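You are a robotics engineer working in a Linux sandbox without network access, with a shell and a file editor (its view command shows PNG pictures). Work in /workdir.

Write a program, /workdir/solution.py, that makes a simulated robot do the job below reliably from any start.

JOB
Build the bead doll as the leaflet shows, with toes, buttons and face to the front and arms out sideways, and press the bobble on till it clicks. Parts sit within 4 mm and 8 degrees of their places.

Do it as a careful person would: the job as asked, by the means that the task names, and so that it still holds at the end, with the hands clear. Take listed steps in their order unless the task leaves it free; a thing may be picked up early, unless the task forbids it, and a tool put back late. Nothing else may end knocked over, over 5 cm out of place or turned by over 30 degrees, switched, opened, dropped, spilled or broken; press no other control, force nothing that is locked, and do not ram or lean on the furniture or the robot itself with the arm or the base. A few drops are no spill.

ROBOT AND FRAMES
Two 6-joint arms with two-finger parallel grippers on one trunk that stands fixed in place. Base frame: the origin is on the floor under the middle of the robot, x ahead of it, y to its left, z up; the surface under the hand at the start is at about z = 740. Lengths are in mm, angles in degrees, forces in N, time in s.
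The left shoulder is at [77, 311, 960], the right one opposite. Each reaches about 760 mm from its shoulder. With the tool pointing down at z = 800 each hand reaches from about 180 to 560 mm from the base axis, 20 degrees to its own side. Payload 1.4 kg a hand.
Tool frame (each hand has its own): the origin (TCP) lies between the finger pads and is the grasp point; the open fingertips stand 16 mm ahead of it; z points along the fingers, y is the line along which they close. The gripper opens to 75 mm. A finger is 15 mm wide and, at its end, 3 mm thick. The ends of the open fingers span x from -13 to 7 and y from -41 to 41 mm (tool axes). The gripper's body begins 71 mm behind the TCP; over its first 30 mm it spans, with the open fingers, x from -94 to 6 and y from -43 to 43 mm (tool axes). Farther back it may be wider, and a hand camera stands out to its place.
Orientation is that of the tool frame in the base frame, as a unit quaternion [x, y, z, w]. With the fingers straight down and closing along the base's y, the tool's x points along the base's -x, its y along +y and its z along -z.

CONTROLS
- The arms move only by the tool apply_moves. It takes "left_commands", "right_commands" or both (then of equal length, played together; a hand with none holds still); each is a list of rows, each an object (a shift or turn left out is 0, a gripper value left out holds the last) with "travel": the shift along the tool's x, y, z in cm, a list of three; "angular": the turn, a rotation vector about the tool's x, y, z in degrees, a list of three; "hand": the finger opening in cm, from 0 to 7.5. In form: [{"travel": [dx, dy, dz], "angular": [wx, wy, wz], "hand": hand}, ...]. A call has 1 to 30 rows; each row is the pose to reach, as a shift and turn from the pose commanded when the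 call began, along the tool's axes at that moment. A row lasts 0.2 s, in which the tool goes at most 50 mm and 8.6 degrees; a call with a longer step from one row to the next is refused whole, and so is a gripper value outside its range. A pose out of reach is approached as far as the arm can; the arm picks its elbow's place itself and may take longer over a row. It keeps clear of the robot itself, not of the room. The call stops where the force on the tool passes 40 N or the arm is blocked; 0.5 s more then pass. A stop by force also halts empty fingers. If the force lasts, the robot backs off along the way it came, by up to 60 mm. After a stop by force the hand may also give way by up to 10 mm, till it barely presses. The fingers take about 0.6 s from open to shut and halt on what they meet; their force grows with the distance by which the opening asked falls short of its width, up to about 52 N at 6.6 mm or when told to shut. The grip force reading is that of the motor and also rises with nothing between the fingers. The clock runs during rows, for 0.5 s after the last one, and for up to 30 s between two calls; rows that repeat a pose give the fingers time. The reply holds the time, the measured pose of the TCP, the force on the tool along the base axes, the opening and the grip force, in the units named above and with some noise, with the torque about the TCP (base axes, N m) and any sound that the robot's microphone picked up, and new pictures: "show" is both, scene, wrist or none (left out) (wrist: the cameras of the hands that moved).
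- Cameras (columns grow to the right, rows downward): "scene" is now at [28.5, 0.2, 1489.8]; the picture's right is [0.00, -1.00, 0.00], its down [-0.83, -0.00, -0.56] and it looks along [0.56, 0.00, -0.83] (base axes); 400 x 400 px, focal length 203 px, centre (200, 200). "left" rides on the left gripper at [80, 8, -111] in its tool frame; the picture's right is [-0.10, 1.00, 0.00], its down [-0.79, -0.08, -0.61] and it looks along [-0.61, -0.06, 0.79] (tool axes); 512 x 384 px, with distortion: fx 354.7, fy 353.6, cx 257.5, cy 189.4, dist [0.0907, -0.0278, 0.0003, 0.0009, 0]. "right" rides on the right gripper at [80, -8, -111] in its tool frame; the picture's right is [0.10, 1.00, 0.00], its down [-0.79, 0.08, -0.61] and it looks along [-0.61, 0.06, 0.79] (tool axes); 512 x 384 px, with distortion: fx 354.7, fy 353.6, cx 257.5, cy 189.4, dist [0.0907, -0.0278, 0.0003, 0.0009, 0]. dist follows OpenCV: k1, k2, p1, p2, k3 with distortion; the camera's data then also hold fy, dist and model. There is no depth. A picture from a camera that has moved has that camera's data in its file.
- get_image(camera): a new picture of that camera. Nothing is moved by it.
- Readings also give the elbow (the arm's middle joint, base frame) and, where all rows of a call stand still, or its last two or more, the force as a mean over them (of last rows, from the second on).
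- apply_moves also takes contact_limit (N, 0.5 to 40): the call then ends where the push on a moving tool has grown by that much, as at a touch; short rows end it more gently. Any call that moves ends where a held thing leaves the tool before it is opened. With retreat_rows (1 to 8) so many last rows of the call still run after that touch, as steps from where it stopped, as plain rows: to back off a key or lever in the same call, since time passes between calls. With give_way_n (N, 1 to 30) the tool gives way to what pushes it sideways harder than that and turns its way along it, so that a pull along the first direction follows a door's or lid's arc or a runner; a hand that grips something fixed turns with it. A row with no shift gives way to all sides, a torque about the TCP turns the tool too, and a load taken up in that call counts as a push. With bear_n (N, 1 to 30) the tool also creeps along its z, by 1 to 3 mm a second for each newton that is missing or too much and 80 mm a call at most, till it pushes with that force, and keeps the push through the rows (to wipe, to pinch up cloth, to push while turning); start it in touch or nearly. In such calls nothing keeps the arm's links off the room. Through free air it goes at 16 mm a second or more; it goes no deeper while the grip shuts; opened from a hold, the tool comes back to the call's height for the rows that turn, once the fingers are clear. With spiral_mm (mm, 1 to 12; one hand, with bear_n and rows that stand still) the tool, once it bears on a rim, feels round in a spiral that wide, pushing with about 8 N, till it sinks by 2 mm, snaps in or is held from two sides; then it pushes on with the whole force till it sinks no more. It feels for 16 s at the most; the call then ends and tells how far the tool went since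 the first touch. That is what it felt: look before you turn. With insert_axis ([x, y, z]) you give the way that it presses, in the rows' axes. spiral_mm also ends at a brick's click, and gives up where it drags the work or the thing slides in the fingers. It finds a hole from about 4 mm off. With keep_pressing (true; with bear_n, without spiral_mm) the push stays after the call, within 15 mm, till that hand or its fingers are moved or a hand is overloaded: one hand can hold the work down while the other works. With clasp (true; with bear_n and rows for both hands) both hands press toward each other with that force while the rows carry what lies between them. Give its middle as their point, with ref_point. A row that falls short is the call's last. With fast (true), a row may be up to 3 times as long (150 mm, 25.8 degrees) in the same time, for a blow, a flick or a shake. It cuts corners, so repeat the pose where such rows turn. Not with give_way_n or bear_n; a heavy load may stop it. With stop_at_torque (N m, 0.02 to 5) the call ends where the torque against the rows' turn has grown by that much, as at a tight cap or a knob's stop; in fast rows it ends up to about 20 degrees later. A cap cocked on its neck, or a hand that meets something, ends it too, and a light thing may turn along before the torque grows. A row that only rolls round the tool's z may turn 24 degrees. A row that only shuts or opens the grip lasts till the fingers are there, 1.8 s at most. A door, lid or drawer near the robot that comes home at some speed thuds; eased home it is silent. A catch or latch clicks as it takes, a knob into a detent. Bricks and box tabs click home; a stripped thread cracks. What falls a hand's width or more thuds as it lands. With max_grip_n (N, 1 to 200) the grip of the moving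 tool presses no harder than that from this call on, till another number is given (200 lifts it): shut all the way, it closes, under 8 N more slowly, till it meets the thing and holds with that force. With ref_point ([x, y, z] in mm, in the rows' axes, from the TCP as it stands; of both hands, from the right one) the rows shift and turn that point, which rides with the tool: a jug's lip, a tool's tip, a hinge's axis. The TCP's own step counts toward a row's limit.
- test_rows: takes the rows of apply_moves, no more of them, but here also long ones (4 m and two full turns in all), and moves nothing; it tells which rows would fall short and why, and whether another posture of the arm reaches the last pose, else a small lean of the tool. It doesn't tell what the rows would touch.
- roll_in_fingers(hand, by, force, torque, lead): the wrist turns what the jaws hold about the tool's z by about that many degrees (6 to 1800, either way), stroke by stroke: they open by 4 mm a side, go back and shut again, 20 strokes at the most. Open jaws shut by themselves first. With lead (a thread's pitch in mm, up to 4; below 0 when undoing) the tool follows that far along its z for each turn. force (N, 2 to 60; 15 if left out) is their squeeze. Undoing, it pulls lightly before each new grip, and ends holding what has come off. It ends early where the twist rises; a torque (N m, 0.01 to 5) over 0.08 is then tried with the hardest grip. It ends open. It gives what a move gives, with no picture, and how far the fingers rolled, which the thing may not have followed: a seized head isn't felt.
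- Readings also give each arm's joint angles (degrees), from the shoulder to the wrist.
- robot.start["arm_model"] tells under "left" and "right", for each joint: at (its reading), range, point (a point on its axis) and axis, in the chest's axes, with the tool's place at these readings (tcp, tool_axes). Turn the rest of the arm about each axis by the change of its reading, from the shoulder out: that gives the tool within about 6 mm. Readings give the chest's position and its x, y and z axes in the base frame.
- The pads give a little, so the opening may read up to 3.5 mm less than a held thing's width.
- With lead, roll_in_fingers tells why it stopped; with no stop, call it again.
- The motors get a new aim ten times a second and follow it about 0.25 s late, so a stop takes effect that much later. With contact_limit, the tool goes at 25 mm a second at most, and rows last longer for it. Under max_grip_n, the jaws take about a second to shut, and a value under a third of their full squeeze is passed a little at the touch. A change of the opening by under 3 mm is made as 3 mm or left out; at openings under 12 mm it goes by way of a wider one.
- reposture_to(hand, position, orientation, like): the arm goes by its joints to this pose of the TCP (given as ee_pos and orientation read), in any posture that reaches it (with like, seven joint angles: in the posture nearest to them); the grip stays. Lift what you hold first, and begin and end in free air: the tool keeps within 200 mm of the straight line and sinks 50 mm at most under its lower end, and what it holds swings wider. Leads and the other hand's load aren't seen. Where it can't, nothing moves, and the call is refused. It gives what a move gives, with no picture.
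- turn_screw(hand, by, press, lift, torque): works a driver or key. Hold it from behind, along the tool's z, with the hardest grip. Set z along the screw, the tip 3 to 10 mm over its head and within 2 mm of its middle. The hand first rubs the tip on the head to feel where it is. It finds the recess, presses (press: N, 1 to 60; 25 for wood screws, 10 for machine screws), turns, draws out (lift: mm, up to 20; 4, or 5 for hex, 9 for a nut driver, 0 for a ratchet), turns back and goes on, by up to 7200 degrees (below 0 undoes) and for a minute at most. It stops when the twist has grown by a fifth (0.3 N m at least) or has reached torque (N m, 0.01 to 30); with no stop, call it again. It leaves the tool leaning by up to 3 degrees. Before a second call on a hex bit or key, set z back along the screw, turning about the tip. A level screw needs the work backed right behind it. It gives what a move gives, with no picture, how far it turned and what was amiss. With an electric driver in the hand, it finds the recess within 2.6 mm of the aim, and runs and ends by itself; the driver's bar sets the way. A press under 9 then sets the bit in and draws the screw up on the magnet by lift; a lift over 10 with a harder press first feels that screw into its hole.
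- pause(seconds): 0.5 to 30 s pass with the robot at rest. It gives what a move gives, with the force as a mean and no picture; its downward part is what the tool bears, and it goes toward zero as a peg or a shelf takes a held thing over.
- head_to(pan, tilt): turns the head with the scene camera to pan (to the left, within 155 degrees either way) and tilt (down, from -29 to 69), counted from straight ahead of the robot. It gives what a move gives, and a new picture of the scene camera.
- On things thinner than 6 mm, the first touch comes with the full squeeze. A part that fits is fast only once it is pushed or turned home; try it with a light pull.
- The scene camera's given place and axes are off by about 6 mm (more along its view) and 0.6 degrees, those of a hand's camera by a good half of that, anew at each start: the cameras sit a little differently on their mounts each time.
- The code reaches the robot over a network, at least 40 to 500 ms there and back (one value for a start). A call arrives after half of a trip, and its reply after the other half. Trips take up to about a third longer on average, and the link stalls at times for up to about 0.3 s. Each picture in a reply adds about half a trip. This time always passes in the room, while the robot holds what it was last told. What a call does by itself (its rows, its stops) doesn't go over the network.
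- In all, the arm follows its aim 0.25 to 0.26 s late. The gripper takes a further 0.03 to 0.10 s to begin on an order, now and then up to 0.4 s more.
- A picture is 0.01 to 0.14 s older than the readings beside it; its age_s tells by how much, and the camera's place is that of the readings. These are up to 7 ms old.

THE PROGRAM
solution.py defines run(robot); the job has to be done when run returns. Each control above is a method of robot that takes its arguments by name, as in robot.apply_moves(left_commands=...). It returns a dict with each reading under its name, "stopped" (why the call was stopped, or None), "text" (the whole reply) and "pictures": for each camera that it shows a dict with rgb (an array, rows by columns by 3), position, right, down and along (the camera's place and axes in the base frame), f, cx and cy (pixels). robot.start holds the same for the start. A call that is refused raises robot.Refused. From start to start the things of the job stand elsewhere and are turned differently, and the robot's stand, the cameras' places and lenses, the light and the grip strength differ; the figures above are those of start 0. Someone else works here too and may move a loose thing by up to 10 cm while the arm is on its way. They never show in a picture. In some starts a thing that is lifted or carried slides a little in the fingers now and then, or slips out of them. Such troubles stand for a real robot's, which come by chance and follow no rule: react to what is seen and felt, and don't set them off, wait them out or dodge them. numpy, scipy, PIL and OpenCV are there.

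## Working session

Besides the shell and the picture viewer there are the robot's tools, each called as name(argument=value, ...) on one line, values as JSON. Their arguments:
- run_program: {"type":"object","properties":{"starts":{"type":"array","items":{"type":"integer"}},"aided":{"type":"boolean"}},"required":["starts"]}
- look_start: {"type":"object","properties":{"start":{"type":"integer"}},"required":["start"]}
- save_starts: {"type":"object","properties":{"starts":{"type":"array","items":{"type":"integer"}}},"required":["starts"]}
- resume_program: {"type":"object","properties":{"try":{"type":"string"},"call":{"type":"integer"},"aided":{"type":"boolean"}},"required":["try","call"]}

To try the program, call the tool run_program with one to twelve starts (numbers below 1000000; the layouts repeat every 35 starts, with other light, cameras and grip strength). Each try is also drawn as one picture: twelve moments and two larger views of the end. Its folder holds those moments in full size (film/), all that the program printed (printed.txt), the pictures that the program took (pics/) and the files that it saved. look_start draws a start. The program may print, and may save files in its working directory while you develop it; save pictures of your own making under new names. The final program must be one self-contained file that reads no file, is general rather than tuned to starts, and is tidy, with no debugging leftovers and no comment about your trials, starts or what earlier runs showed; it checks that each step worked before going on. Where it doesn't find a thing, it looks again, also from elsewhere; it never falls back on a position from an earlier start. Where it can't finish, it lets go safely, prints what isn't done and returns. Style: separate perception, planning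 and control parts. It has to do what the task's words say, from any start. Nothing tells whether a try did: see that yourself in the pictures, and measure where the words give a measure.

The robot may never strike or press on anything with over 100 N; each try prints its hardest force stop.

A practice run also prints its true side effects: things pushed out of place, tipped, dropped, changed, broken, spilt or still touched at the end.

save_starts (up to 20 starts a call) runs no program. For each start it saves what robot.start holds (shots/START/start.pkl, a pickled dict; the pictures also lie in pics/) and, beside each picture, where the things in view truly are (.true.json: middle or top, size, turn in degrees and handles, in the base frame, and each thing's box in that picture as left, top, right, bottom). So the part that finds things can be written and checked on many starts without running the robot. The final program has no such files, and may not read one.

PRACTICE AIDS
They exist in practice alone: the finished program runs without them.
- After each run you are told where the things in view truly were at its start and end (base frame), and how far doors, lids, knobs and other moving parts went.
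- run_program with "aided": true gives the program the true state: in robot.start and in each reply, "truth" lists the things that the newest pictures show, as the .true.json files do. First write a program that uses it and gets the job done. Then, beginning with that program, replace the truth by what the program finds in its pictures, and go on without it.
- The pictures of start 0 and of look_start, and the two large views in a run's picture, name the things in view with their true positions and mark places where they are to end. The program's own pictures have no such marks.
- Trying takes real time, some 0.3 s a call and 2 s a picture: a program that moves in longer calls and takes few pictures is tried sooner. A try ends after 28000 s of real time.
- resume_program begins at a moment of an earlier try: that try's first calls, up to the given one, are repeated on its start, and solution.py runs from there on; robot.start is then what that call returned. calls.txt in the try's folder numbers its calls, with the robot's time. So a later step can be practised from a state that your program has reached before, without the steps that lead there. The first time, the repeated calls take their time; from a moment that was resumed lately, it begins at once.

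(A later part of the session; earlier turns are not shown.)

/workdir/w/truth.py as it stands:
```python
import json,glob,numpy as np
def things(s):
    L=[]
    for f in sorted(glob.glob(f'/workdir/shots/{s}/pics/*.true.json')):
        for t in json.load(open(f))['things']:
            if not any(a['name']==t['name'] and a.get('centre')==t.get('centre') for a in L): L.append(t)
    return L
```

```bash
cd /workdir; cat src/hands.py
```

```text
from doll import *
from scene import *
from control import *
# ---- begin
# ======================================================================================
# Control, part 2: both hands and their cameras, in the room as the filter knows it
# ======================================================================================
# Poses of the tool as x, y, z, heading and pitch: out of the way, and for pictures of the whole table.
PARKING = {"left": (230, 470, 1030, 20, 10), "right": (230, -470, 1030, -20, 10)}
SURVEY = {"left": [(270, 400, 985, -80, -15), (420, 400, 985, -80, 0), (420, 80, 985, -80, 15), (370, 0, 985, -40, 15),
                   (420, 240, 985, 0, 15), (420, 160, 985, 40, 15), (420, 0, 1040, 80, -30), (420, 160, 1040, 100, -30),
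                   (320, 240, 1040, 120, -30)],
          "right": [(420, -320, 985, 80, 15), (420, -80, 985, 80, 15), (270, 80, 985, 60, 15), (270, -160, 985, 20, 0),
                    (370, -160, 985, -20, 15)]}


class Hands:
    def __init__(self, robot):
        self.scene = Scene(robot.start)
        self.world = self.scene.world
        self.arms = {side: Arm(robot, side) for side in SIDES}
        self.parking = {side: self.fixed_posture(side, PARKING[side]) for side in SIDES}

    def fixed_posture(self, side, values):
        return self.arms[side].chain.solve(pose(values[:3], tool_axes(*values[3:])))[0]

    def stance(self):
        return {side: (arm.q, arm.opening) for side, arm in self.arms.items()}

    def sync(self):
        for side, (q, opening) in self.stance().items():
            self.world.move_arm(side, q, opening)

    def tool(self, side):
        self.sync()
        return self.world.arms[side].tool()

    def posture(self, side, tool):
        self.sync()
        q, room = self.world.arms[side].posture(tool[None])
        if room[0] < 0:
            raise Trouble(f"a pose is out of the {side} arm's reach")
        return q[0]

    def look(self, side):
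        sighting = self.scene.sighting(side, self.arms[side].picture(), self.stance())
        self.scene.take_in([sighting])
        return sighting

    def first_survey(self):
        """Pictures of the whole table from well above it, before anything is known of it."""
        shots = []
        for side in SIDES:
            self.arms[side].follow([self.parking[side]], opening=OPEN)
        for side, arm in self.arms.items():
            for values in SURVEY[side]:
                arm.follow([self.fixed_posture(side, values)])
                shots.append((side, arm.picture(), self.stance()))
                self.scene.learn_light(*shots[-1][:2])
            arm.follow([self.parking[side]])
        return [self.scene.sighting(*shot) for shot in shots]

    def travel(self, side, goal):
        """Go to a posture through free air, high up if that can be done, and say whether a way was found."""
        self.sync()
        arm, load, space = self.arms[side], self.world.held_by(side), Space(self.world, side)
        for narrow, height, rounds in ((0.0, 210.0, 150), (0.0, 0.0, 400), (200.0, 0.0, 1200)):
            way = Route(space, [arm.q, goal], arm.opening, load, narrow, height).solve(rounds)
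            if way is not None:
                arm.follow(way, 25.0 if load else 40.0)
                self.sync()
                return True
        return False

    def go_to(self, side, tool):
        if not self.travel(side, self.posture(side, tool)):
            raise Trouble(f"there is no free way for the {side} arm")

    def draw_near(self, side, tool):
        """Go to a free place some way above a pose, and say whether there is one."""
        self.sync()
        back = unit(np.cross(Z, tool[:3, 1]))
        q, room = self.world.arms[side].posture(shifted(tool, np.array([85 * Z + 20 * back, 65 * Z + 55 * back])))
        free = (room > 3) & (Space(self.world, side).gaps(q, OPEN)[0] > 14)
        return free.any() and self.travel(side, q[free.argmax()])

    def park(self, side):
        arm = self.arms[side]
        if np.abs(arm.q - self.parking[side]).max() > 5 and not self.travel(side, self.parking[side]):
            raise Trouble(f"the {side} arm cannot get out of the way")
        if arm.opening < OPEN - 5 and not self.world.held_by(side):
            arm.set_fingers(OPEN)

    def view(self, targets, side=None, **wishes):
        """Take a picture of some points from the best place that a given hand, or either free hand, gets to."""
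        self.sync()
        options = []
        for option in [side] if side else [option for option in SIDES if not self.world.held_by(option)]:
            other_posture = self.arms[opposite(option)].q if side else self.parking[opposite(option)]
            options += viewpoints(self.world, option, other_posture, targets, **wishes)
        for _, option, goal in sorted(options, key=lambda entry: entry[0]):
            if not side:
                self.park(opposite(option))
            if self.travel(option, goal):
                if self.arms[option].opening < OPEN - 5:
                    self.arms[option].set_fingers(OPEN)
                return self.look(option)

    def settle(self, side, tool, point, across, upward, angle):
        """Bring the tool to a pose, judged by a point that rides with it."""
        worst = self.arms[side].settle(self.posture(side, tool), point, across, upward, angle)
        self.sync()
        return worst

    def glide(self, side, tool, point, stride=12.0, across=1.0):
        """Go to a pose in short steps that keep a point on a straight line."""
        arm, start = self.arms[side], self.tool(side)
        ends = apply(np.array([start, tool]), point[None])[:, 0]
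        swing = rotation_vector(tool[:3, :3] @ start[:3, :3].T)
        count = int(max(np.linalg.norm(ends[1] - ends[0]) / stride, np.linalg.norm(swing) / (0.7 * stride))) + 1
        for share in np.arange(1, count + 1) / count:
            middle = ends[0] + share * (ends[1] - ends[0])
            goal = self.posture(side, pose(middle, rotation(share * swing) @ start[:3, :3]) @ pose(-point))
            arm.step(goal, point, across / 2, 2.0, across / 2)
            if arm.settle(goal, point, across, 3.0, 1.2 * across, tries=3) > 1.7 and arm.settle(goal, point, 2 * across, 4.5, 2.4 * across, tries=2) > 1.1:
                raise Trouble(f"the {side} hand is held up")
        self.sync()

    def widest(self, side, tools, width, without=(), most=9.0):
        """The opening round a width that leaves the fingers as much room outside as inside, at all these poses."""
        space, postures = Space(self.world, side, without), np.array([self.posture(side, tool) for tool in tools])
        for margin in np.arange(most, 2.0, -1.0):
            if space.gaps(postures, min(OPEN, width + 2 * margin), reach=10.0)[0].min() > 0.6 * margin:
                break
        return float(np.clip(width + 2 * margin, 12.5, OPEN))

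    def way_out(self, side, body, tool, width):
        """The direction in which open fingers best leave a part, and after how far they are clear of it."""
        self.sync()
        space, cloud = Space(self.world, side, [body]), cKDTree(apply(self.world.pose_of(body), skin_points(body.kind)))
        distances, options = np.arange(3.0, 100.0, 4.0), []
        for out, handicap in ((Z, 0), (unit(np.cross(Z, tool[:3, 1])), 14), (-tool[:3, 2], 10)):
            tools = shifted(tool, distances[:, None] * out)
            shut, opened = ((cloud.query(apply(tools, hand[:, :3]), distance_upper_bound=45)[0] - hand[:, 3]).min(1)
                            for hand in (hand_balls(side, 0), hand_balls(side, width + 9)))
            clear = distances[shut < 0].max(initial=0) + 2
            used = distances < clear + HOVER
            q, room = self.world.arms[side].posture(tools[used])
            gap = min(np.min(space.gaps(q, width + 4, reach=10.0)), opened[used].min(), room.min(), 3.0)
            options.append((clear + handicap - 20 * gap, out, clear))
        return min(options, key=lambda option: option[0])[1:]
```

```bash
cd /workdir; cat src/job.py
```

```text
from hands import *
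# ---- begin
# ======================================================================================
# The job
# ======================================================================================
class Builder:
    GRIP_FORCE, FULL_GRIP, PRESS_FORCE = 30.0, 200.0, 27.0
    MOST_MOVES, MOST_TROUBLES, MOST_SEARCHES = 160, 12, 3

    def __init__(self, robot):
        self.hands = Hands(robot)
        self.scene, self.world, self.arms = self.hands.scene, self.hands.world, self.hands.arms
        self.doll = self.attempt = None
        self.exits, self.searches = {}, 0

    def note(self, *words):
        pass

    # ---------------------------------------------------------------- looking
    def survey(self):
        sightings = self.hands.first_survey()
        self.scene.calibrate(sightings)
        self.scene.take_stock(sightings)
        if self.scene.wanted():
            self.scene.take_stock(sightings, self.scene.wanted())
        self.hands.sync()
        if self.scene.wanted():
            self.search([], everywhere=True)
        if not self.world.of_kind("plinth"):
            raise Trouble("the plinth was not found")
        self.doll = Doll(self.world)

    def search(self, spots, everywhere):
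        """Look for the missing parts round some spots, and then, if asked, all over the table."""
        self.note("search", None, self.scene.wanted(), spots)
        grid = [np.array([x, y, TABLE + 20]) for x in (270, 430, 590) for y in (-200, -40, 120, 280, 420)] * everywhere
        grid.sort(key=lambda spot: np.linalg.norm(spot - (spots or [(430, 100, TABLE)])[0]))
        sightings = []
        for spot, near in [(spot, near) for spot in spots for near in (220.0, 300.0)] + [(spot, 260.0) for spot in grid]:
            for _ in range(2):
                across = spot - sightings[-1].camera[:3, 3] if sightings else None
                sighting = self.hands.view(spot[None], near=near, across=across)
                sightings = sightings[-5:] + [sighting] * bool(sighting)
            wanted = self.scene.wanted()
            haunts = {kind: self.doll.haunts(kind) for kind in wanted} if self.doll else {}
            for body in self.scene.take_stock(sightings, wanted, haunts):
                self.note("found", body)
                if self.doll:
                    self.doll.adopt(body)
            self.hands.sync()
            if not self.scene.wanted():
                return

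    def find(self, body, everywhere=True):
        """Look for a part that is not where it was."""
        body.misses, body.mounted, before = max(body.misses, 1), False, body.place
        self.search([apply(before, middle_of(body.kind)[None])[0]], everywhere)
        if body is not self.doll.plinth:
            self.doll.adopt(body)
        elif body.misses or np.linalg.norm(body.place[:2, 3] - before[:2, 3]) < 1e-3:
            body.mounted = True
        else:
            self.doll.follow_plinth(before)

    def examine(self, body):
        """Look at a part from new sides until it is sure where it stands and which way it faces."""
        body.examined, around = True, turn(Z, np.arange(0.0, 360.0, 30.0))[:, :, 0]
        for _ in range(4):
            if body.misses > 1 or (body.faced and body.confirmed):
                return
            middle = apply(body.place, middle_of(body.kind)[None])
            offsets = np.reshape(body.seen_from, (-1, 3)) - middle
            known = (np.exp(3 * unit(offsets) @ around.T) / np.linalg.norm(offsets, axis=1)[:, None] ** 2).sum(0)
            self.hands.view(middle, facing=around[known.argmin()])

    def inspect(self, bodies):
        """See from the doll's front that some of its parts are where they were left; look for those that are not."""
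        unseen = set(bodies)
        for angle in (0, 50, -50):
            targets = np.array([apply(body.place, middle_of(body.kind)[None])[0] for body in unseen])
            sighting = self.hands.view(targets, facing=turn(Z, angle) @ self.doll.front, near=150.0 + np.ptp(targets[:, 2]))
            unseen = {body for body in unseen if not (sighting and body in sighting.fits and body.faced)}
            if not unseen:
                break
        self.note("checked", list(bodies), unseen)
        return unseen

    def check_load(self, body, slip=1.0):
        """See where a carried part now sits in the fingers."""
        self.feel_load(body)
        self.doll.carried(body, slip)
        sighting = self.hands.look(body.holder)
        for wider in (1.0, 2.5):
            if body not in sighting.fits and body.misses:
                self.world.loosen([body], spread_of(2.5, 2.5, 6, 6) * wider ** 2, self.hands.tool(body.holder) @ pose(PAD))
                self.scene.take_in([sighting])
        return sighting

    def feel_load(self, body):
        if self.arms[body.holder].opening < max(1.2, 0.4 * body.width - 2):
            self.doll.dropped(body)
            raise Trouble(f"the {body.kind} has slipped out of the fingers")

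    # ---------------------------------------------------------------- taking a part
    def fetch(self, body, grasp):
        """Close a hand on a part, where it stands or where the other hand holds it."""
        hands, side, arm = self.hands, grasp.side, self.arms[grasp.side]

        def target(distance=0.0):
            hands.sync()
            return shifted(self.world.pose_of(body) @ grasp.grip, out * distance)

        def recheck(last_chance=False):
            seen.append(body in hands.look(side).fits)
            step = step_between(planned, target())
            body.misses += last_chance and not (any(seen) or body.mounted or body.holder)
            if (body.misses and not body.holder) or np.linalg.norm(step[:3]) > 12 or np.linalg.norm(step[3:]) > 14:
                raise Trouble(f"the {body.kind} is not as it was")

        planned, seen = self.world.pose_of(body) @ grasp.grip, []
        self.attempt, body.misses = (body, side, planned), 0
        if body.holder:
            out, clear = -planned[:3, 2], Relay.STAND_OFF - HOVER
            arm.set_fingers(min(OPEN, grasp.width + Relay.SLACK))
            hands.go_to(side, target(Relay.STAND_OFF))
        else:
            hands.park(opposite(side))
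            out, clear = hands.way_out(side, body, planned, grasp.width)
            if hands.draw_near(side, target(clear + HOVER)):
                recheck()
            arm.set_fingers(hands.widest(side, [target(), target(clear / 2)], grasp.width, [body]))
            hands.go_to(side, target(clear + HOVER))
        self.exits[side] = target(clear + HOVER)
        for distance in (min(clear + 4, 24) if body.holder else clear + 4, 0):
            recheck(last_chance=not distance)
            hands.glide(side, target(distance), PAD, across=1.5)
        hands.settle(side, target(), PAD, 1.0, 1.0, 1.5)
        recheck()
        hands.settle(side, target(), PAD, 0.8, 0.8, 1.2)
        self.note("before closing", body)
        opening = arm.opening
        arm.set_fingers(0, self.GRIP_FORCE)
        hands.sync()
        if not -4.5 < arm.opening - grasp.width < 2.5:
            arm.set_fingers(opening)
            self.world.loosen([body], spread_of(3, 0.5, 2, 8))
            raise Trouble(f"the fingers did not close round the {body.kind}")
        del self.exits[side]
        body.lay = body.lay if body.holder else body.place[:3, :3]
        self.doll.grasped(body, side, apply(grasp.grip, PAD[None])[0], grasp.width)
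        self.check_load(body, 0.3)
        self.note("closed", body)

    def lift(self, body):
        """Take a held part straight up off the table or off its peg."""
        hands, side, stop = self.hands, body.holder, self.doll.departure(body)
        body.aloft = not stop.peg
        hands.glide(side, shifted(hands.tool(side), Z * stop.rise), body.place[:3, 3], across=1.0 if stop.peg else 3.0)
        body.aloft = True
        self.check_load(body)
        self.note("lifted", body)

    def hand_over(self, body, move):
        hands, giver = self.hands, body.holder
        self.attempt = body, giver, move.place @ move.grasp.grip
        hands.park(opposite(giver))
        hands.go_to(giver, move.place @ inverse(body.place))
        self.check_load(body)
        self.fetch(body, move.taker)
        self.exits[giver] = hands.tool(giver) @ pose(-Z * Relay.STAND_OFF)
        self.arms[giver].set_fingers(min(OPEN, move.grasp.width + Relay.SLACK))
        self.back_out(giver)
        hands.park(giver)
        self.check_load(body)
        self.note("handed over", body)

    # ---------------------------------------------------------------- leaving a part
    def deliver(self, body, move):
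        """Bring a held part to a stop, and let it go there."""
        hands, side = self.hands, body.holder
        support, tip = move.stop.peg or (None, 0.0)
        relative = inverse(support.place) @ move.place if support else move.place
        mouth = MOUTHS.get(body.kind, 0.0)

        def tool_at(height):
            seat = support.place @ relative @ pose(Z * height) if support else shifted(relative, Z * height)
            return seat @ inverse(body.place)

        def hole():
            return apply(body.place, mouth * Z[None])[0]

        self.attempt, self.arms[side].heard = (body, side, tool_at(0)), ""
        if body.aloft:
            hands.park(opposite(side))
            hands.go_to(side, tool_at(move.stop.rise))
            self.check_load(body)
            self.note("hover", body)
            if support:
                self.thread(body, support, tip - mouth, tool_at, hole)
        body.aloft = False
        try:
            hands.glide(side, tool_at(move.drop + 2.5), hole())
            self.check_load(body, 0.5)
            hands.settle(side, tool_at(move.drop + (1.8 if support else 1.0)), hole(), 1.0, 1.6 if support else 1.0, 1.2)
        except Trouble:
            self.note("held up", body)
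            if not body.holder or not (support and self.doll.departure(body).shares_peg(move.stop)):
                raise
        self.note("lowered", body)
        if body.kind == "bobble" and support:
            self.press(body)
        self.release(body, support, relative)

    def thread(self, body, support, tip, tool_at, hole):
        """Put a part's hole over the tip of a peg, with the free hand's camera watching from the side."""
        hands, side = self.hands, body.holder

        def watch():
            sightings = [self.check_load(body, 0.4)] + [hands.look(opposite(side)) for _ in range(bool(watched))]
            return any(part in sighting.fits for sighting in sightings for part in self.doll.parts)

        point = apply(tool_at(tip), hole()[None])[0]
        watched = hands.view(point + np.outer([-12, 0, 12], Z), opposite(side), across=point - self.world.arms[side].camera()[:3, 3])
        if self.doll.plinth.misses > 1 and not (watched and support in watched.fits):
            raise Trouble("the plinth is not where it was")
        body.aloft = False
        hands.glide(side, tool_at(tip + 5), hole(), across=1.5)
        for attempt in range(6):
            hands.settle(side, tool_at(tip + 3.5), hole(), 1.0, 1.5, 1.2)
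            if not watch():
                self.doll.plinth.misses += 2
                raise Trouble("the plinth is not where it was")
            hands.settle(side, tool_at(tip + 2), hole(), 0.7, 1.5, 1.0)
            self.note("aligned", body)
            threaded = tool_at(max(tip - 9, 2.5))
            try:
                hands.glide(side, threaded, hole(), stride=4.0)
            except Trouble:
                self.feel_load(body)
                self.note("wiggle", body)
                self.arms[side].wiggle(hands.posture(side, threaded), 1.5 + 0.3 * attempt)
            if watched:
                self.doll.carried(body, 0.5)
                hands.look(opposite(side))
            else:
                self.check_load(body, 0.5)
            offset = (inverse(tool_at(tip) @ body.place) @ self.world.pose_of(body))[:3, 3]
            self.note("entered", body, offset)
            if offset[2] < -4.5 and np.hypot(*offset[:2]) < 4:
                return hands.park(opposite(side))
            self.doll.rocked()
            hands.glide(side, shifted(hands.tool(side), Z * (4 - offset[2])), hole(), across=2.0)
        raise Trouble(f"the {body.kind} does not go onto its peg")

    def press(self, body):
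        """Push the bobble home."""
        arm = self.arms[body.holder]
        if "snap" not in arm.heard:
            arm.set_fingers(0, self.FULL_GRIP)
            arm.press(body.place[:3, 3], self.PRESS_FORCE, "snap")
            self.hands.sync()
        self.doll.clicked = "snap" in arm.heard
        self.note("pressed", body, arm.heard)

    def release(self, body, support, relative):
        hands, side, arm = self.hands, body.holder, self.arms[body.holder]
        tool = hands.tool(side)
        out, clear = hands.way_out(side, body, tool, body.width)
        self.exits[side] = shifted(tool, out * (clear + HOVER))
        opening = hands.widest(side, [tool, shifted(tool, out * clear / 2)], body.width)
        self.doll.released(body, support, relative)
        arm.set_fingers(opening, self.GRIP_FORCE)
        self.back_out(side)
        arm.set_fingers(hands.widest(side, [hands.tool(side)], arm.opening, most=25.0))
        seen = body in hands.look(side).fits
        self.note("released", body)
        if not support:
            body.misses, body.examined, body.seen_from = body.misses + (not seen), False, body.seen_from[-2:]
        elif (not seen or body.kind in ("head", "wig", "bobble")) and self.inspect([body]) and body.misses:
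            self.find(body)

    def back_out(self, side):
        """Draw an empty hand away from the parts, along the way that it came or that was chosen for it."""
        hands, goal = self.hands, self.exits.pop(side)
        tool = hands.tool(side)
        way = goal[:3, 3] - tool[:3, 3]
        length = np.linalg.norm(way)
        if length > HOVER:
            hands.glide(side, shifted(tool, way * (length - HOVER + 3) / length), PAD, across=1.5)
        hands.glide(side, shifted(tool, way), PAD, stride=25.0, across=3.0)

    # ---------------------------------------------------------------- the steps
    def set_aside(self, body):
        """Put a part down at a free place on the table."""
        for _ in range(2 - bool(body.holder)):
            if body.holder and not body.aloft:
                self.lift(body)
            move = self.doll.plan_aside(body, self.hands.parking)
            self.note("plan", body, move)
            if move is None:
                raise Trouble(f"there is no way to put the {body.kind} aside")
            if body.holder:
                self.deliver(body, move)
            else:
                self.fetch(body, move.grasp)

    def advance(self, bodies):
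        """Make the next move with one of the parts of a step."""
        body = bodies[0]
        if not body.holder and not body.mounted:
            if body.misses:
                return self.find(body)
            if not body.examined:
                return self.examine(body)
            if self.doll.burden(body):
                return self.set_aside(self.doll.burden(body))
            if body.kind == "arm" and body.seat is None and len(bodies) == 2 and not (bodies[1].mounted or bodies[1].misses):
                return self.doll.allot(bodies, self.hands.parking)
        body.corrections += body.mounted
        move = self.doll.plan(body, self.hands.parking)
        self.note("plan", body, move)
        if body.holder and not body.aloft and not (move and move.stop and self.doll.departure(body).shares_peg(move.stop)):
            self.lift(body)
        elif move and not body.holder:
            self.fetch(body, move.grasp)
        elif move:
            (self.hand_over if move.taker else self.deliver)(body, move)
        elif not body.mounted:
            self.attempt, body.examined = (body, None, np.eye(4)), False
            obstacle = body if body.holder else self.doll.neighbour(body)
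            if obstacle:
                self.set_aside(obstacle)
            raise Trouble(f"no way was found to move the {body.kind}")

    def recover(self):
        """After trouble: get the empty hands clear, and note what was lost."""
        self.hands.sync()
        for side in list(self.exits):
            self.back_out(side)
        for body in filter(None, map(self.world.held_by, SIDES)):
            self.feel_load(body)

    def tend_strays(self, kind):
        """Deal with what is in the way of the next step: a wrong part in a hand, or things that have been moved."""
        held = [body for body in self.world.bodies if body.holder]
        if held and held[0].kind != kind:
            self.set_aside(held[0])
        elif self.doll.plinth.misses > 1 and (not held or held[0].aloft):
            self.find(self.doll.plinth)
            self.doll.plinth.misses = 0
        elif not held:
            for body in self.world.bodies:
                if body.misses > 1 and not body.mounted and body.kind != kind and not body.sought:
                    body.sought = True
                    self.find(body, everywhere=False)

    def build(self):
        """Work until every part sits in its place, or until trying again is of no use."""
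        approved = None
        for _ in range(self.MOST_MOVES):
            try:
                self.recover()
                self.tend_strays(self.doll.next_kind()[0])
                kind, bodies = self.doll.next_kind()
                self.note("next", None, kind)
                if kind in ("bobble", None) and approved != [kind]:
                    approved = [kind]
                    self.inspect([part for part in self.doll.parts if part.kind in ("shoe", "bodice", "arm")])
                    self.inspect([part for part in self.doll.parts if part.kind in ("head", "wig", "hat", "bobble")])
                elif kind is None:
                    return
                elif bodies and not (bodies[0].misses and not bodies[0].holder and not bodies[0].mounted):
                    self.advance(bodies)
                elif self.searches == self.MOST_SEARCHES:
                    return print(f"The {kind} cannot be found.")
                else:
                    self.find(bodies[0]) if bodies else self.search([], everywhere=True)
                    self.searches = (self.searches + 1) * (kind in self.scene.wanted())
            except Trouble as trouble:
                self.note("trouble", None, trouble)
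                if self.attempt:
                    body, *grasp = self.attempt
                    body.troubles.append(grasp)
                    if len(body.troubles) > self.MOST_TROUBLES:
                        return print(f"Giving up: {trouble}.")

    def finish(self):
        """Put down what is still held, and take both hands out of the way."""
        for side in SIDES:
            for action in (self.recover, lambda: self.world.held_by(side) and self.set_aside(self.world.held_by(side)),
                           lambda: self.hands.park(side)):
                try:
                    action()
                except Trouble as trouble:
                    print(f"While tidying up: {trouble}.")


def run(robot):
    builder = Builder(robot)
    try:
        builder.survey()
        builder.build()
    except Trouble as trouble:
        print(f"Stopped: {trouble}.")
    builder.finish()
    undone = builder.doll.undone() if builder.doll else list(STEP_OF)
    print(f"Not done: {', '.join(undone)}." if undone else "The doll is built and the bobble has clicked.")
```

```bash
cd /workdir; cat w/dev.py w/build.py w/armdbg.py w/fake.py w/lg.sh w/ed.py w/zs.py
```

```text
import sys; sys.path.insert(0,'/workdir/w'); sys.path.insert(0,'/workdir/src')
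import os,pickle,time,traceback,json,resource
from job import *
import hands as H
from tr import true_pose
from zoom import zoom
np.set_printoptions(precision=1,suppress=True,linewidth=220)
class Proxy:
    def __init__(s,robot): s.robot=robot; s.start=robot.start; s.Refused=robot.Refused; s.n=0; s.truth=robot.start.get('truth'); s.pics=0; s.last=robot.start; s.log=open('log.txt','w',buffering=1); s.calls=open('moves.txt','w',buffering=1)
    def __getattr__(s,name):
        def call(**kw):
            s.n+=1
            r=getattr(s.robot,name)(**kw); s.last=r
            if r.get('pictures'): s.pics+=len(r['pictures']); s.truth=r.get('truth') or s.truth
            side='left' if 'left_commands' in kw or kw.get('hand')=='left' else 'right'
            print(s.n,name,side,len(kw.get(side+'_commands',[])),{k:v for k,v in kw.items() if 'commands' not in k},r.get(side+'_ee_pos'),r.get(side+'_force'),r.get(side+'_width'),r.get(side+'_finger_force'),r.get('stopped'),{k:v for k,v in r.items() if k not in s.start},file=s.calls)
            return r
        return call
R=None
def say(*a): print(f'[{R.n}]',*a,file=R.log)
class P(pickle.Pickler):
    def persistent_id(s,o): return 'robot' if o is R else None
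class U(pickle.Unpickler):
    def persistent_load(s,i): return R
def hp(T): return f"h{wrap(bearing(T[:3,1])-90):.0f}p{np.degrees(np.arctan2(-T[2,0],-T[2,2])):.0f}"
def truth_of(kind,near):
    c=[(np.linalg.norm(np.array(t['centre'])-near),i,t) for i,t in enumerate(R.truth or []) if true_pose(t)[0]==kind]
    return min(c)[2] if c else None
class Dev(Builder):
    focus=None
    def note(s,word,body=None,*more):
        if isinstance(body,list):
            for b in body: s.note(word,b,b not in more[0])
            return
        W=s.world; s.hands.sync(); out=''
        if body is not None:
            s.focus=body; T=W.pose_of(body); t=truth_of(body.kind,T[:3,3]); out=f"{body.kind} est {T[:3,3]} y{yaw_of(T):.1f} t{tilt_of(T):.1f}{'' if body.faced else ' unfaced'}"
            if t:
                TT=true_pose(t)[1]; out+=f" | true {TT[:3,3] if TT is not None else t['centre']} y{t['yaw']:.0f} t{t['tilt']}"
                if s.doll:
                    p=truth_of('plinth',T[:3,3])
                    if p and word in('hover','aligned','lowered','released','checked'): out+=f" | plinth est {s.doll.plinth.place[:2,3]} y{yaw_of(s.doll.plinth.place):.1f} true {p['centre'][:2]} y{p['yaw']:.0f} t{p['tilt']}"
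            if body.holder: out+=f" | w{s.arms[body.holder].opening:.1f} inhand {body.place[:3,3]}"
        if word=='plan' and more[0]:
            m=more[0]; g=m.grasp; out+=f" | {g.side} w{g.width} {hp(T@g.grip)}>{hp(m.place@g.grip)} cost {m.cost:.1f} drop {m.drop} to {m.place[:3,3]}"+(f" taker w{m.taker.width} {hp(m.place@m.taker.grip)}" if m.taker else ''); more=()
        if word=='next':
            if more[0]==s.last_kind and not (more[0]=='arm' and not any(b.holder for b in W.bodies)): return
            if R.n!=s.saved_at:
                s.saved_at=R.n; s.last_kind=more[0]
                with open(f'state_{R.n}_{more[0]}.pkl','wb') as f: P(f).dump(s)
            say('=====',more[0],f'cpu {time.process_time():.0f} wall {time.time()-T0:.0f} pics {R.pics} mem {resource.getrusage(0).ru_maxrss//1024}')
            if more[0]==CFG.get('stop','never'): raise SystemExit
            return
        say(word,out,*more)
    last_kind=''; saved_at=-1
B=None
old=H.Hands.look
def look(s,side,*a,**k):
    S=old(s,side,*a,**k); b=B.focus
    if b is not None and b.place is not None:
        z=zoom(S,apply(s.world.pose_of(b),middle_of(b.kind)[None])[0],55,330)
        if z is not None:
            cv2.putText(z,f"{R.n} {side[0]} {b.kind} "+(f"{S.fits[b].quality:.2f}" if b in S.fits else 'X'),(3,14),0,.5,(255,255,0)); os.makedirs('z',exist_ok=True); cv2.imwrite(f'z/{R.n:04d}.png',z[...,::-1])
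    say('   look',side,' '.join(f"{o.kind[:4]}{S.fits[o].quality:.2f}".replace('0.','.') for o in S.fits),'MISS '+' '.join(o.kind for o in s.world.bodies if o.misses) if any(o.misses for o in s.world.bodies) else '')
    return S
H.Hands.look=look
def run(robot,cfg):
    global R,B,CFG,T0
    R=Proxy(robot); CFG=cfg; T0=time.time()
    try:
        if cfg.get('state'):
            B=U(open(cfg['state'],'rb')).load(); R.n=int(cfg['state'].split('state_')[1].split('_')[0])
        else:
            say('cpus',os.cpu_count(),len(os.sched_getaffinity(0))); B=Dev(R); B.survey()
        if cfg.get('do'): cfg['do'](B)
        else:
            B.build(); B.finish(); say('UNDONE',B.doll.undone()); print('undone',B.doll.undone())
    except SystemExit: pass
    except Exception: say(traceback.format_exc()); print(traceback.format_exc()[-300:])
    say(f'END cpu {time.process_time():.0f} wall {time.time()-T0:.0f} pics {R.pics}')
import control
oldt=control.Arm.twitch
TW=open('twitch.txt','w',buffering=1) if 'runs' in os.getcwd() else None
def twitch(s,change,*a,**k):
    q=s.q.copy(); d=s.drag+s.boost+s.LOAD_DRAG*np.abs(s.chain.load(q)); r=oldt(s,change,*a,**k)
    if TW: print(R.n,SIDES.index(s.side),*np.r_[q,change,s.q-q,d.ravel()].round(3),file=TW)
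    return r
control.Arm.twitch=twitch
import re,ast,sys
HEAD='''"""Builds the bead doll of the leaflet with two arms.

Perception  The parts are fitted as known shapes to the pictures of the hands' cameras. One Kalman filter
            holds the poses of all parts together with the errors of both arms.
Planning    Grips, lay-bys, hand-overs and free ways are searched on that estimate.
Control     The soft joints are led by their friction, and every step is checked by sight, feel or sound.

Lengths are in mm and angles in degrees.
"""
import heapq
from collections import namedtuple
from functools import cached_property, lru_cache

import cv2
import numpy as np
from scipy.spatial import ConvexHull, cKDTree
from scipy.spatial.distance import cdist
from scipy.spatial.transform import Rotation
'''
parts=[open(f'/workdir/src/{n}.py').read().split('# ---- begin\n')[1].strip('\n') for n in 'geometry shapes vision world scene planning doll control hands job'.split()]
s=HEAD+'\n\n'+'\n\n\n'.join(parts)+'\n'
s=s.replace('    def note(self, *words):\n        pass\n\n','')
s=re.sub(r' *[^\n]*# DEV\n\n?','',s)
s=re.sub(r'\n *self\.note\([^\n]*','',s)
ast.parse(s); open(sys.argv[1] if len(sys.argv)>1 else '/workdir/solution.py','w').write(s); print(s.count('\n'),'lines',sum(len(l)>120 for l in s.split('\n')),'long')
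import sys; sys.path.insert(0,'/workdir/w')
from fake import *
np.set_printoptions(precision=1,suppress=True,linewidth=200)
def upto(n,kind):
    B=make(n); D=B.doll; W=B.world
    for step in STEPS:
        if step.kind==kind: break
        for b in W.of_kind(step.kind):
            b.place=D.goals(b)[0].place; b.mounted=True; b.fallen=False
    return B
if __name__=='__main__':
  for n in map(int,sys.argv[1:]):
    B=upto(n,'arm' ); D=B.doll; W=B.world
    print('layout',n,'plinth',D.plinth.place[:2,3],round(yaw_of(D.plinth.place)),'rest',W.of_kind('rest')[0].place[:2,3],round(yaw_of(W.of_kind('rest')[0].place)))
    for b in W.of_kind('arm'):
        J=Journey(W,b,D.departure(b),D.goals(b),B.hands.parking)
        s=J.exact(J.start); nh=len(HOLDS['arm']); nc=len(J.tools)//nh
        print(' arm',b.place[:3,3],round(yaw_of(b.place)),round(tilt_of(b.place)),b.place[2,:3],'start',[[int(np.isfinite(s[k,h*nc:(h+1)*nc]).sum()) for h in range(nh)] for k in range(2)],end=' ')
        out=[]
        for g in D.goals(b):
            J=Journey(W,b,D.departure(b),[g],B.hands.parking); m=J.solve(); r=Relay(J).solve(); out.append((m and round(float(m.cost),1), r and round(float(r.cost),1)))
        print(out)
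import json,glob
def picture(run,call):
    k=sum('show' in l for l in open(f'/workdir/runs/{run}/moves.txt').readlines()[:call])
    fs=sorted((int(f.split('/')[-1].split('_')[0]),f) for f in glob.glob(f'/workdir/runs/{run}/pics/*.json')); f=[f for n,f in fs if n][k-1]
    d=json.load(open(f)); d['rgb']=cv2.imread(f[:-4]+'png')[...,::-1]; return f.split('_')[-1][:-5],d
def replay(run,call,state=None):
    st=max((int(f.split('state_')[1].split('_')[0]),f) for f in glob.glob(f'/workdir/runs/{run}/state_*') if int(f.split('state_')[1].split('_')[0])<=(state or call))[1]
    B=dev.U(open(st,'rb')).load(); W=B.world; side,d=picture(run,call)
    l=open(f'/workdir/runs/{run}/moves.txt').readlines()[call-1]; w=float(l.split(']')[2].split()[0])
    T=pose(d['position'],rotation(rotation_vector(np.c_[d['right'],d['down'],d['along']])))@inverse(W.arms[side].nominal_mount); q=W.arms[side].chain.solve(T)[0]
    S=B.scene.sighting(side,d,{side:(q,w),opposite(side):(B.hands.parking[opposite(side)],75.)}); S.enter(); S.follow_fingers(); return B,S
"""Dry run of the job logic: perfect arms, no pictures."""
import sys; sys.path.insert(0,'/workdir/w')
import dev
from plan import setup,hp
from job import *
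import hands as H, control, time, traceback, pickle
class Rob:
    class Refused(Exception): pass
def send(s,postures,opening=None,**o):
    s.calls=getattr(s,'calls',0)+1
    if opening is not None:
        s.opening=opening
        if opening==0: s.opening=Fake.width-1
    return ''
def follow(s,way,stride=40.,opening=None,**o):
    s.q=s.aim=np.array(way[-1]); return send(s,way,opening)
def resync(s): s.aim=s.q.copy()
control.Arm.resynchronise=resync; control.Arm.send=send; control.Arm.follow=follow
class S:
    def __init__(s,W,side): s.fits={b:None for b in W.bodies}; s.camera=W.arms[side].camera()
def look(s,side,*a,**k): s.sync(); s.looks=getattr(s,'looks',0)+1; return S(s.world,side)
H.Hands.look=look
oldv=H.Hands.view
def view(s,*a,**k):
    r=oldv(s,*a,**k)
    if r is None: Fake.log.append('noview')
    return r
H.Hands.view=view

def press(s,*a): s.heard+='snap'
control.Arm.press=press
oldf=Builder.fetch
class Fake(Builder):
    def fetch(s,body,grasp): Fake.width=grasp.width; return oldf(s,body,grasp)
    def note(s,word,body=None,*more):
        if word=='plan' and more[0]:
            m=more[0]; g=m.grasp
            if body.holder and (body.aloft): Fake.log.append(f"{body.kind[:4]}:{g.side[0].upper()}{'l'*int(g.width<9)}"+(f"={m.taker.side[0].upper()}{'l'*int(m.taker.width<9)}({m.cost:.0f})" if m.taker else '' if m.stop.peg else '*'))
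        elif word=='plan': Fake.log.append(body.kind+':NONE')
        elif word=='trouble': Fake.log.append('!'+str(more[0]))
        if VERB: print(word,body and body.kind,more if word!='plan' else '')
VERB=False
def make(n):
    W,park=setup(n); R=Rob(); R.start=pickle.load(open(f'/workdir/shots/{n}/start.pkl','rb')); B=Fake(R)
    B.world=B.hands.world=B.scene.world=W
    for o in SIDES: B.arms[o].q=B.arms[o].aim=B.hands.parking[o].copy()
    for b in W.bodies: b.examined=True
    B.hands.sync(); B.doll=Doll(W); B.MOST_TROUBLES=2; B.MOST_SEARCHES=0; return B
if __name__=='__main__':
  for n in map(int,sys.argv[1:]):
    B=make(n); t0=time.time(); Fake.log=[]
    B.build(); B.finish()
    print(n,f't{time.time()-t0:.0f} looks {B.hands.looks}',' '.join(l for l in Fake.log if len(l.split(':')[-1])>1 or l[:3]=='arm'),B.doll.undone(),flush=True)
#!/bin/bash
# usage: lg.sh run pattern
grep -v ' look \|^ ' /workdir/runs/$1/log.txt | grep -E "${2:-.}" | sed 's/ | w[0-9][^|]*//; s/ | plinth[^|]*//; s/  */ /g; s/\[ /[/g; s/\. / /g; s/\.\]/]/g; s/ ]/]/g' | cut -c1-${3:-170}
def sub(p,a,b):
    p='/workdir/src/'+p+'.py' if '.' not in p else p
    s=open(p).read(); assert s.count(a)==1,(p,a,s.count(a)); open(p,'w').write(s.replace(a,b))
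import sys,glob,cv2,numpy as np
run,a,b=sys.argv[1],int(sys.argv[2]),int(sys.argv[3]); n=int(sys.argv[4]) if len(sys.argv)>4 else 4
ims=[cv2.imread(f) for f in sorted(glob.glob(f'/workdir/runs/{run}/z/*.png')) if a<=int(f[-8:-4])<=b]
while len(ims)%n: ims.append(ims[0]*0)
cv2.imwrite('/workdir/w/a.png',np.vstack([np.hstack(ims[i:i+n]) for i in range(0,len(ims),n)]))
```

```bash
cd /workdir; cp -r src src_027; cat w/plan.py w/survey.py w/tr.py | head -150
```

```text
import sys; sys.path.insert(0,'/workdir/w')
from tr import *
from doll import *
import glob
def setup(n):
    for f in glob.glob(f'/workdir/runs/025_start{n}/state_*'):
        import dev; B=dev.U(open(f,'rb')).load(); W=B.world
        for b in W.bodies: b.faced=True; b.misses=0
        return W,B.hands.parking
    runs=[r for r in glob.glob('/workdir/runs/01[23]_start*') if int(r.split('start')[1])%35==n]
    L=load(runs[0].split('/')[-1])[2] if runs else things(n)
    W=World(pickle.load(open(f'/workdir/shots/{n}/start.pkl','rb')))
    for t in L:
        k,T=true_pose(t)
        if k=='arm' and T is None:
            T=upright((*t['centre'][:2],TABLE+max(0,t['centre'][2]-748)),t['yaw']+70)@attitudes('arm')[1]
        if T is not None: b=W.add(k,T,spread_of(1,1,1,1)); b.faced=True; b.fallen=bool(tilt_of(T)>20)
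    if not W.of_kind('rest'):
        a=[b for b in W.of_kind('arm') if not b.fallen][0]; W.add('rest',upright([*(a.place@pose((-26,0,0)))[:2,3],TABLE],yaw_of(a.place)),spread_of(1,1,1,1))
    park={o:W.arms[o].posture(pose([230,470*(1 if o=='left' else -1),1030],tool_axes(20*(1 if o=='left' else -1),10))[None])[0][0] for o in SIDES}
    for o in SIDES: W.move_arm(o,park[o],75)
    return W,park
def hp(T): return f"h{bearing(-T[:3,0]*np.cos(0)+0*T[:3,2]) if False else wrap(bearing(T[:3,1])-90):.0f}p{np.degrees(np.arctan2(-T[2,0],-T[2,2])):.0f}"
import sys; sys.path.insert(0,'/workdir/src')
from vision import *
from fing import mount
from truth import things
import pickle
st=pickle.load(open('/workdir/shots/0/start.pkl','rb'))
P=np.array([t['centre'][:2] for s in range(35) for t in things(s) if t['name'].startswith(('doll','strip','hat','arm r'))])
H=ConvexHull(P); g=np.stack(np.meshgrid(np.arange(150,780,20),np.arange(-340,480,20)),-1).reshape(-1,2)
g=g[(g@H.equations[:,:2].T+H.equations[:,2]).max(1)<25]; G=np.c_[g,np.full(len(g),755)]; print(len(G),P[H.vertices].tolist())
C={s:Chain(st,s) for s in SIDES}; cand=[]
for s in SIDES:
    pic=Picture(st['pictures'][s],np.ones(3)); M=mount(st,s); sg=1 if s=='left' else -1
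    uv=np.stack(np.meshgrid(np.arange(0,512,4),np.arange(0,384,4)),-1); free=(cast([(inverse(M),finger_shape(75)+palm_shape(75))],pic.rays(uv))[1]<0).reshape(96,128)
    free=cv2.erode(np.pad(free,1).astype(np.uint8),np.ones((13,13)))[1:-1,1:-1]
    for x in (220,270,320,370,420):
      for y in (-80,0,80,160,240,320,400):
        for h in range(-120,121,20):
          for pt,z in [(a,b) for a in (-30,-15,0,15) for b in (985,1040)]:
            T=pose([x,sg*y,z],tool_axes(h,pt)); q,room=C[s].solve(T)
            cam=T@M
            if room<7 or cam[0,3]<170 or np.linalg.norm(cam[:2,3]-C[s].base[:2])<170 or np.linalg.norm(T[:2,3]-C[s].base[:2])<200: continue
            X_=apply(inverse(cam),G); u=pic.project(X_); ok=pic.holds(u)&(X_[:,2]>0); i=np.clip(u/4,0,[127,95]).astype(int)
            t=(885-755)/(cam[2,3]-755); xs=G[:,0]+(cam[0,3]-G[:,0])*t
            d=np.linalg.norm(X_,axis=1); cand.append((s,x,sg*y,(z,h),pt,q,(ok&(free[i[:,1],i[:,0]]>0)&(xs>170))*np.clip((600-d)/130,0,1)))
print(len(cand)); have={s:np.zeros(len(G)) for s in SIDES}; out=[]
def util(h): 
    t=h['left']+h['right']; return np.minimum(t,1).sum()*2+np.minimum(t,2).sum()+0.15*np.minimum(t,3).sum()+0.15*sum(np.minimum(h[s],1).sum() for s in SIDES)
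def pick(rest):
    have={s:sum((c[6] for c in rest if c[0]==s),np.zeros(len(G))) for s in SIDES}
    return max((c for c in cand if all(o[0]!=c[0] or np.abs(o[5]-c[5]).max()>28 for o in rest)),key=lambda c:util({s:have[s]+c[6]*(s==c[0]) for s in SIDES}))
for k in range(14): out.append(pick(out))
for rep in range(2):
    for k in range(len(out)): out[k]=pick(out[:k]+out[k+1:])
t=sum(c[6] for c in out); print([(t>=v).mean() for v in (0.5,1,2,3)])
for c in sorted(out,key=lambda c:(c[0],c[5][5])): print(c[:5],c[5].round(),c[6].sum().round())
im=np.full((32,42),' ')
for p,v in zip(g,t): im[31-(p[0]-150)//20,41-(p[1]+340)//20]=str(min(9,int(v+.3)))
print('\n'.join(''.join(r) for r in im))
import sys; sys.path.insert(0,'/workdir/src'); sys.path.insert(0,'/workdir/w')
from world import *
from truth import things
import pickle,time
np.set_printoptions(precision=2,suppress=True,linewidth=200)
KIND={'doll plinth':'plinth','doll shoe':'shoe','striped doll stocking':'stocking','hat bobble':'bobble','arm rest':'rest'}
OFF={'shoe':(0,9.5),'arm':(-8.5,0)}
def true_pose(t):
    k=KIND.get(t['name'],t['name'].replace('doll ',''))
    if k not in SHAPES or 'yaw' not in t: return None,None
    if t.get('tilt',0)>8: return k,None
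    T=upright([*t['centre'][:2],t['foot_top_z'][0]],t['yaw'])@pose([*OFF.get(k,(0,0)),0])
    if k=='arm': T[2,3]=t['foot_top_z'][1]-15.6
    return k,T
def load(run):
    d=pickle.load(open(f'/workdir/runs/{run}/log.pkl','rb')); n=int(run.split('start')[1])%35
    if isinstance(d,tuple): st,log=d
    else:
        st=pickle.load(open(f'/workdir/shots/{n}/start.pkl','rb')); log=[]
        from control import Arm
        class R: start=st
        A={s:Arm(R,s) for s in SIDES}
        for (t0,a),(t1,b) in zip(d,d[1:]):
            if t0=='pause':
                s=list(b['pictures'])[0]; A[s].read(a); log.append((s,A[s].q.copy(),75.,b['pictures'][s],b['truth']))
    L=things(n)
    for l in log:
        for t in (l[4] or []):
            if 'size' in t and not any(a['name']==t['name'] and np.linalg.norm(np.array(a['centre'])-t['centre'])<25 for a in L if 'centre' in a): L.append(t)
    return st,log,L
if __name__=='__main__':
  stats={}; 
  for run in sys.argv[1:]:
    st,log,L=load(run); W=World(st); t0=time.time()
    white={s:np.median(np.vstack([table_colour(l[3]['rgb']) for l in log if l[0]==s][:10]),0) for s in SIDES}
    for t in L:
        k,T=true_pose(t)
        if T is not None: b=W.add(k,T,spread_of(0.6,0.1 if k!='arm' else .7,0.1 if k!='arm' else 1.5,0.6)); b.faced=True; b.T=T
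    sur=[]; Q={}; inn=[]
    for i,(s,q,w,p,_) in enumerate(log):
        W.move_arm(s,q,w); pic=Picture(p,white[s]); w=round(w)
        f=Fit(pic,*W.spread_seen(s,None),finger_shape(w),[(W.expect(s,None)[0],palm_shape(w))])
        if f.quality>.5: W.absorb(s,None,f)
        c0=W.arms[s].tool(); n=0
        for b in sorted(W.bodies,key=lambda b:'skirt flounce hat bodice wig shoe sash bobble plinth ruff stocking rest head arm'.split().index(b.kind)):
            cam=inverse(W.arms[s].camera()); pl=cam@b.place
            if pl[2,3]<30 or not pic.holds(pic.project(pl[:3,3]),-60): continue
            oth=[(cam@W.arms[s].tool(),finger_shape(w)+palm_shape(w))]+[(cam@o.place,o.solids) for o in W.bodies if o is not b]
            f=Fit(pic,*W.spread_seen(s,b),b.solids,oth)
            if f.count<15: continue
            Q.setdefault(b.kind,[]).append(f.quality)
            if f.quality>.45:
                z=W.surprise(s,b,f); sur.append(z)
                if z<40: W.absorb(s,b,f); n+=1
        if n>2:
            inn.append(step_between(c0,W.arms[s].tool()))
            cam=inverse(W.arms[s].camera()); sh=[(cam@W.arms[s].tool(),finger_shape(w)+palm_shape(w))]+[(cam@o.place,o.solids) for o in W.bodies]
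            uv=np.stack(np.meshgrid(np.arange(1,512,2),np.arange(1,384,2)),-1); r=pic.rays(uv); d,o,pa=cast(sh,r); C=inverse(cam); rw=r@C[:3,:3].T; P=C[:3,3]+rw*((740-C[2,3])/rw[:,2:])
            pa[(o<0)&(rw[:,2]<0)&(np.linalg.norm(P[:,:2]-W.of_kind('plinth')[0].place[:2,3],axis=1)<150)&(P[:,0]>240)]=PAINT_NAMES.index('table'); pa[o==0]=-1
            pa=pa.reshape(192,256); im=cv2.GaussianBlur(pic.image,(0,0),.7)[1::2,1::2]
            for k in set(pa.ravel())-{-1}:
                m=cv2.erode((pa==k).astype(np.uint8),np.ones((3,3)))>0; v=im[m]
                if len(v): stats.setdefault(PAINT_NAMES[k],[]).append(v[np.random.permutation(len(v))[:150]])
    inn=np.array(inn); print(run,len(log),'t',round(time.time()-t0,1),'surprise',np.percentile(sur,[50,90,99]),'innov rms late',np.sqrt((inn[len(inn)//3:]**2).mean(0)))
    print('  Q',{k:np.percentile(v,[10,50]).round(2).tolist() for k,v in Q.items()})
    print('  err',np.abs([step_between(b.T,b.place) for b in W.bodies]).max(0))
    for s in SIDES: A=W.arms[s]; print('  home',step_between(A.chain.tool,A.tool(A.chain.home)),A.chain.home)
    for s in SIDES: print('  ',W.arms[s].values[:12],W.arms[s].values[12:18]*100,W.arms[s].values[19:27])
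  pickle.dump({k:np.vstack(v) for k,v in stats.items()},open('/workdir/w/colstats.pkl','wb'))
```

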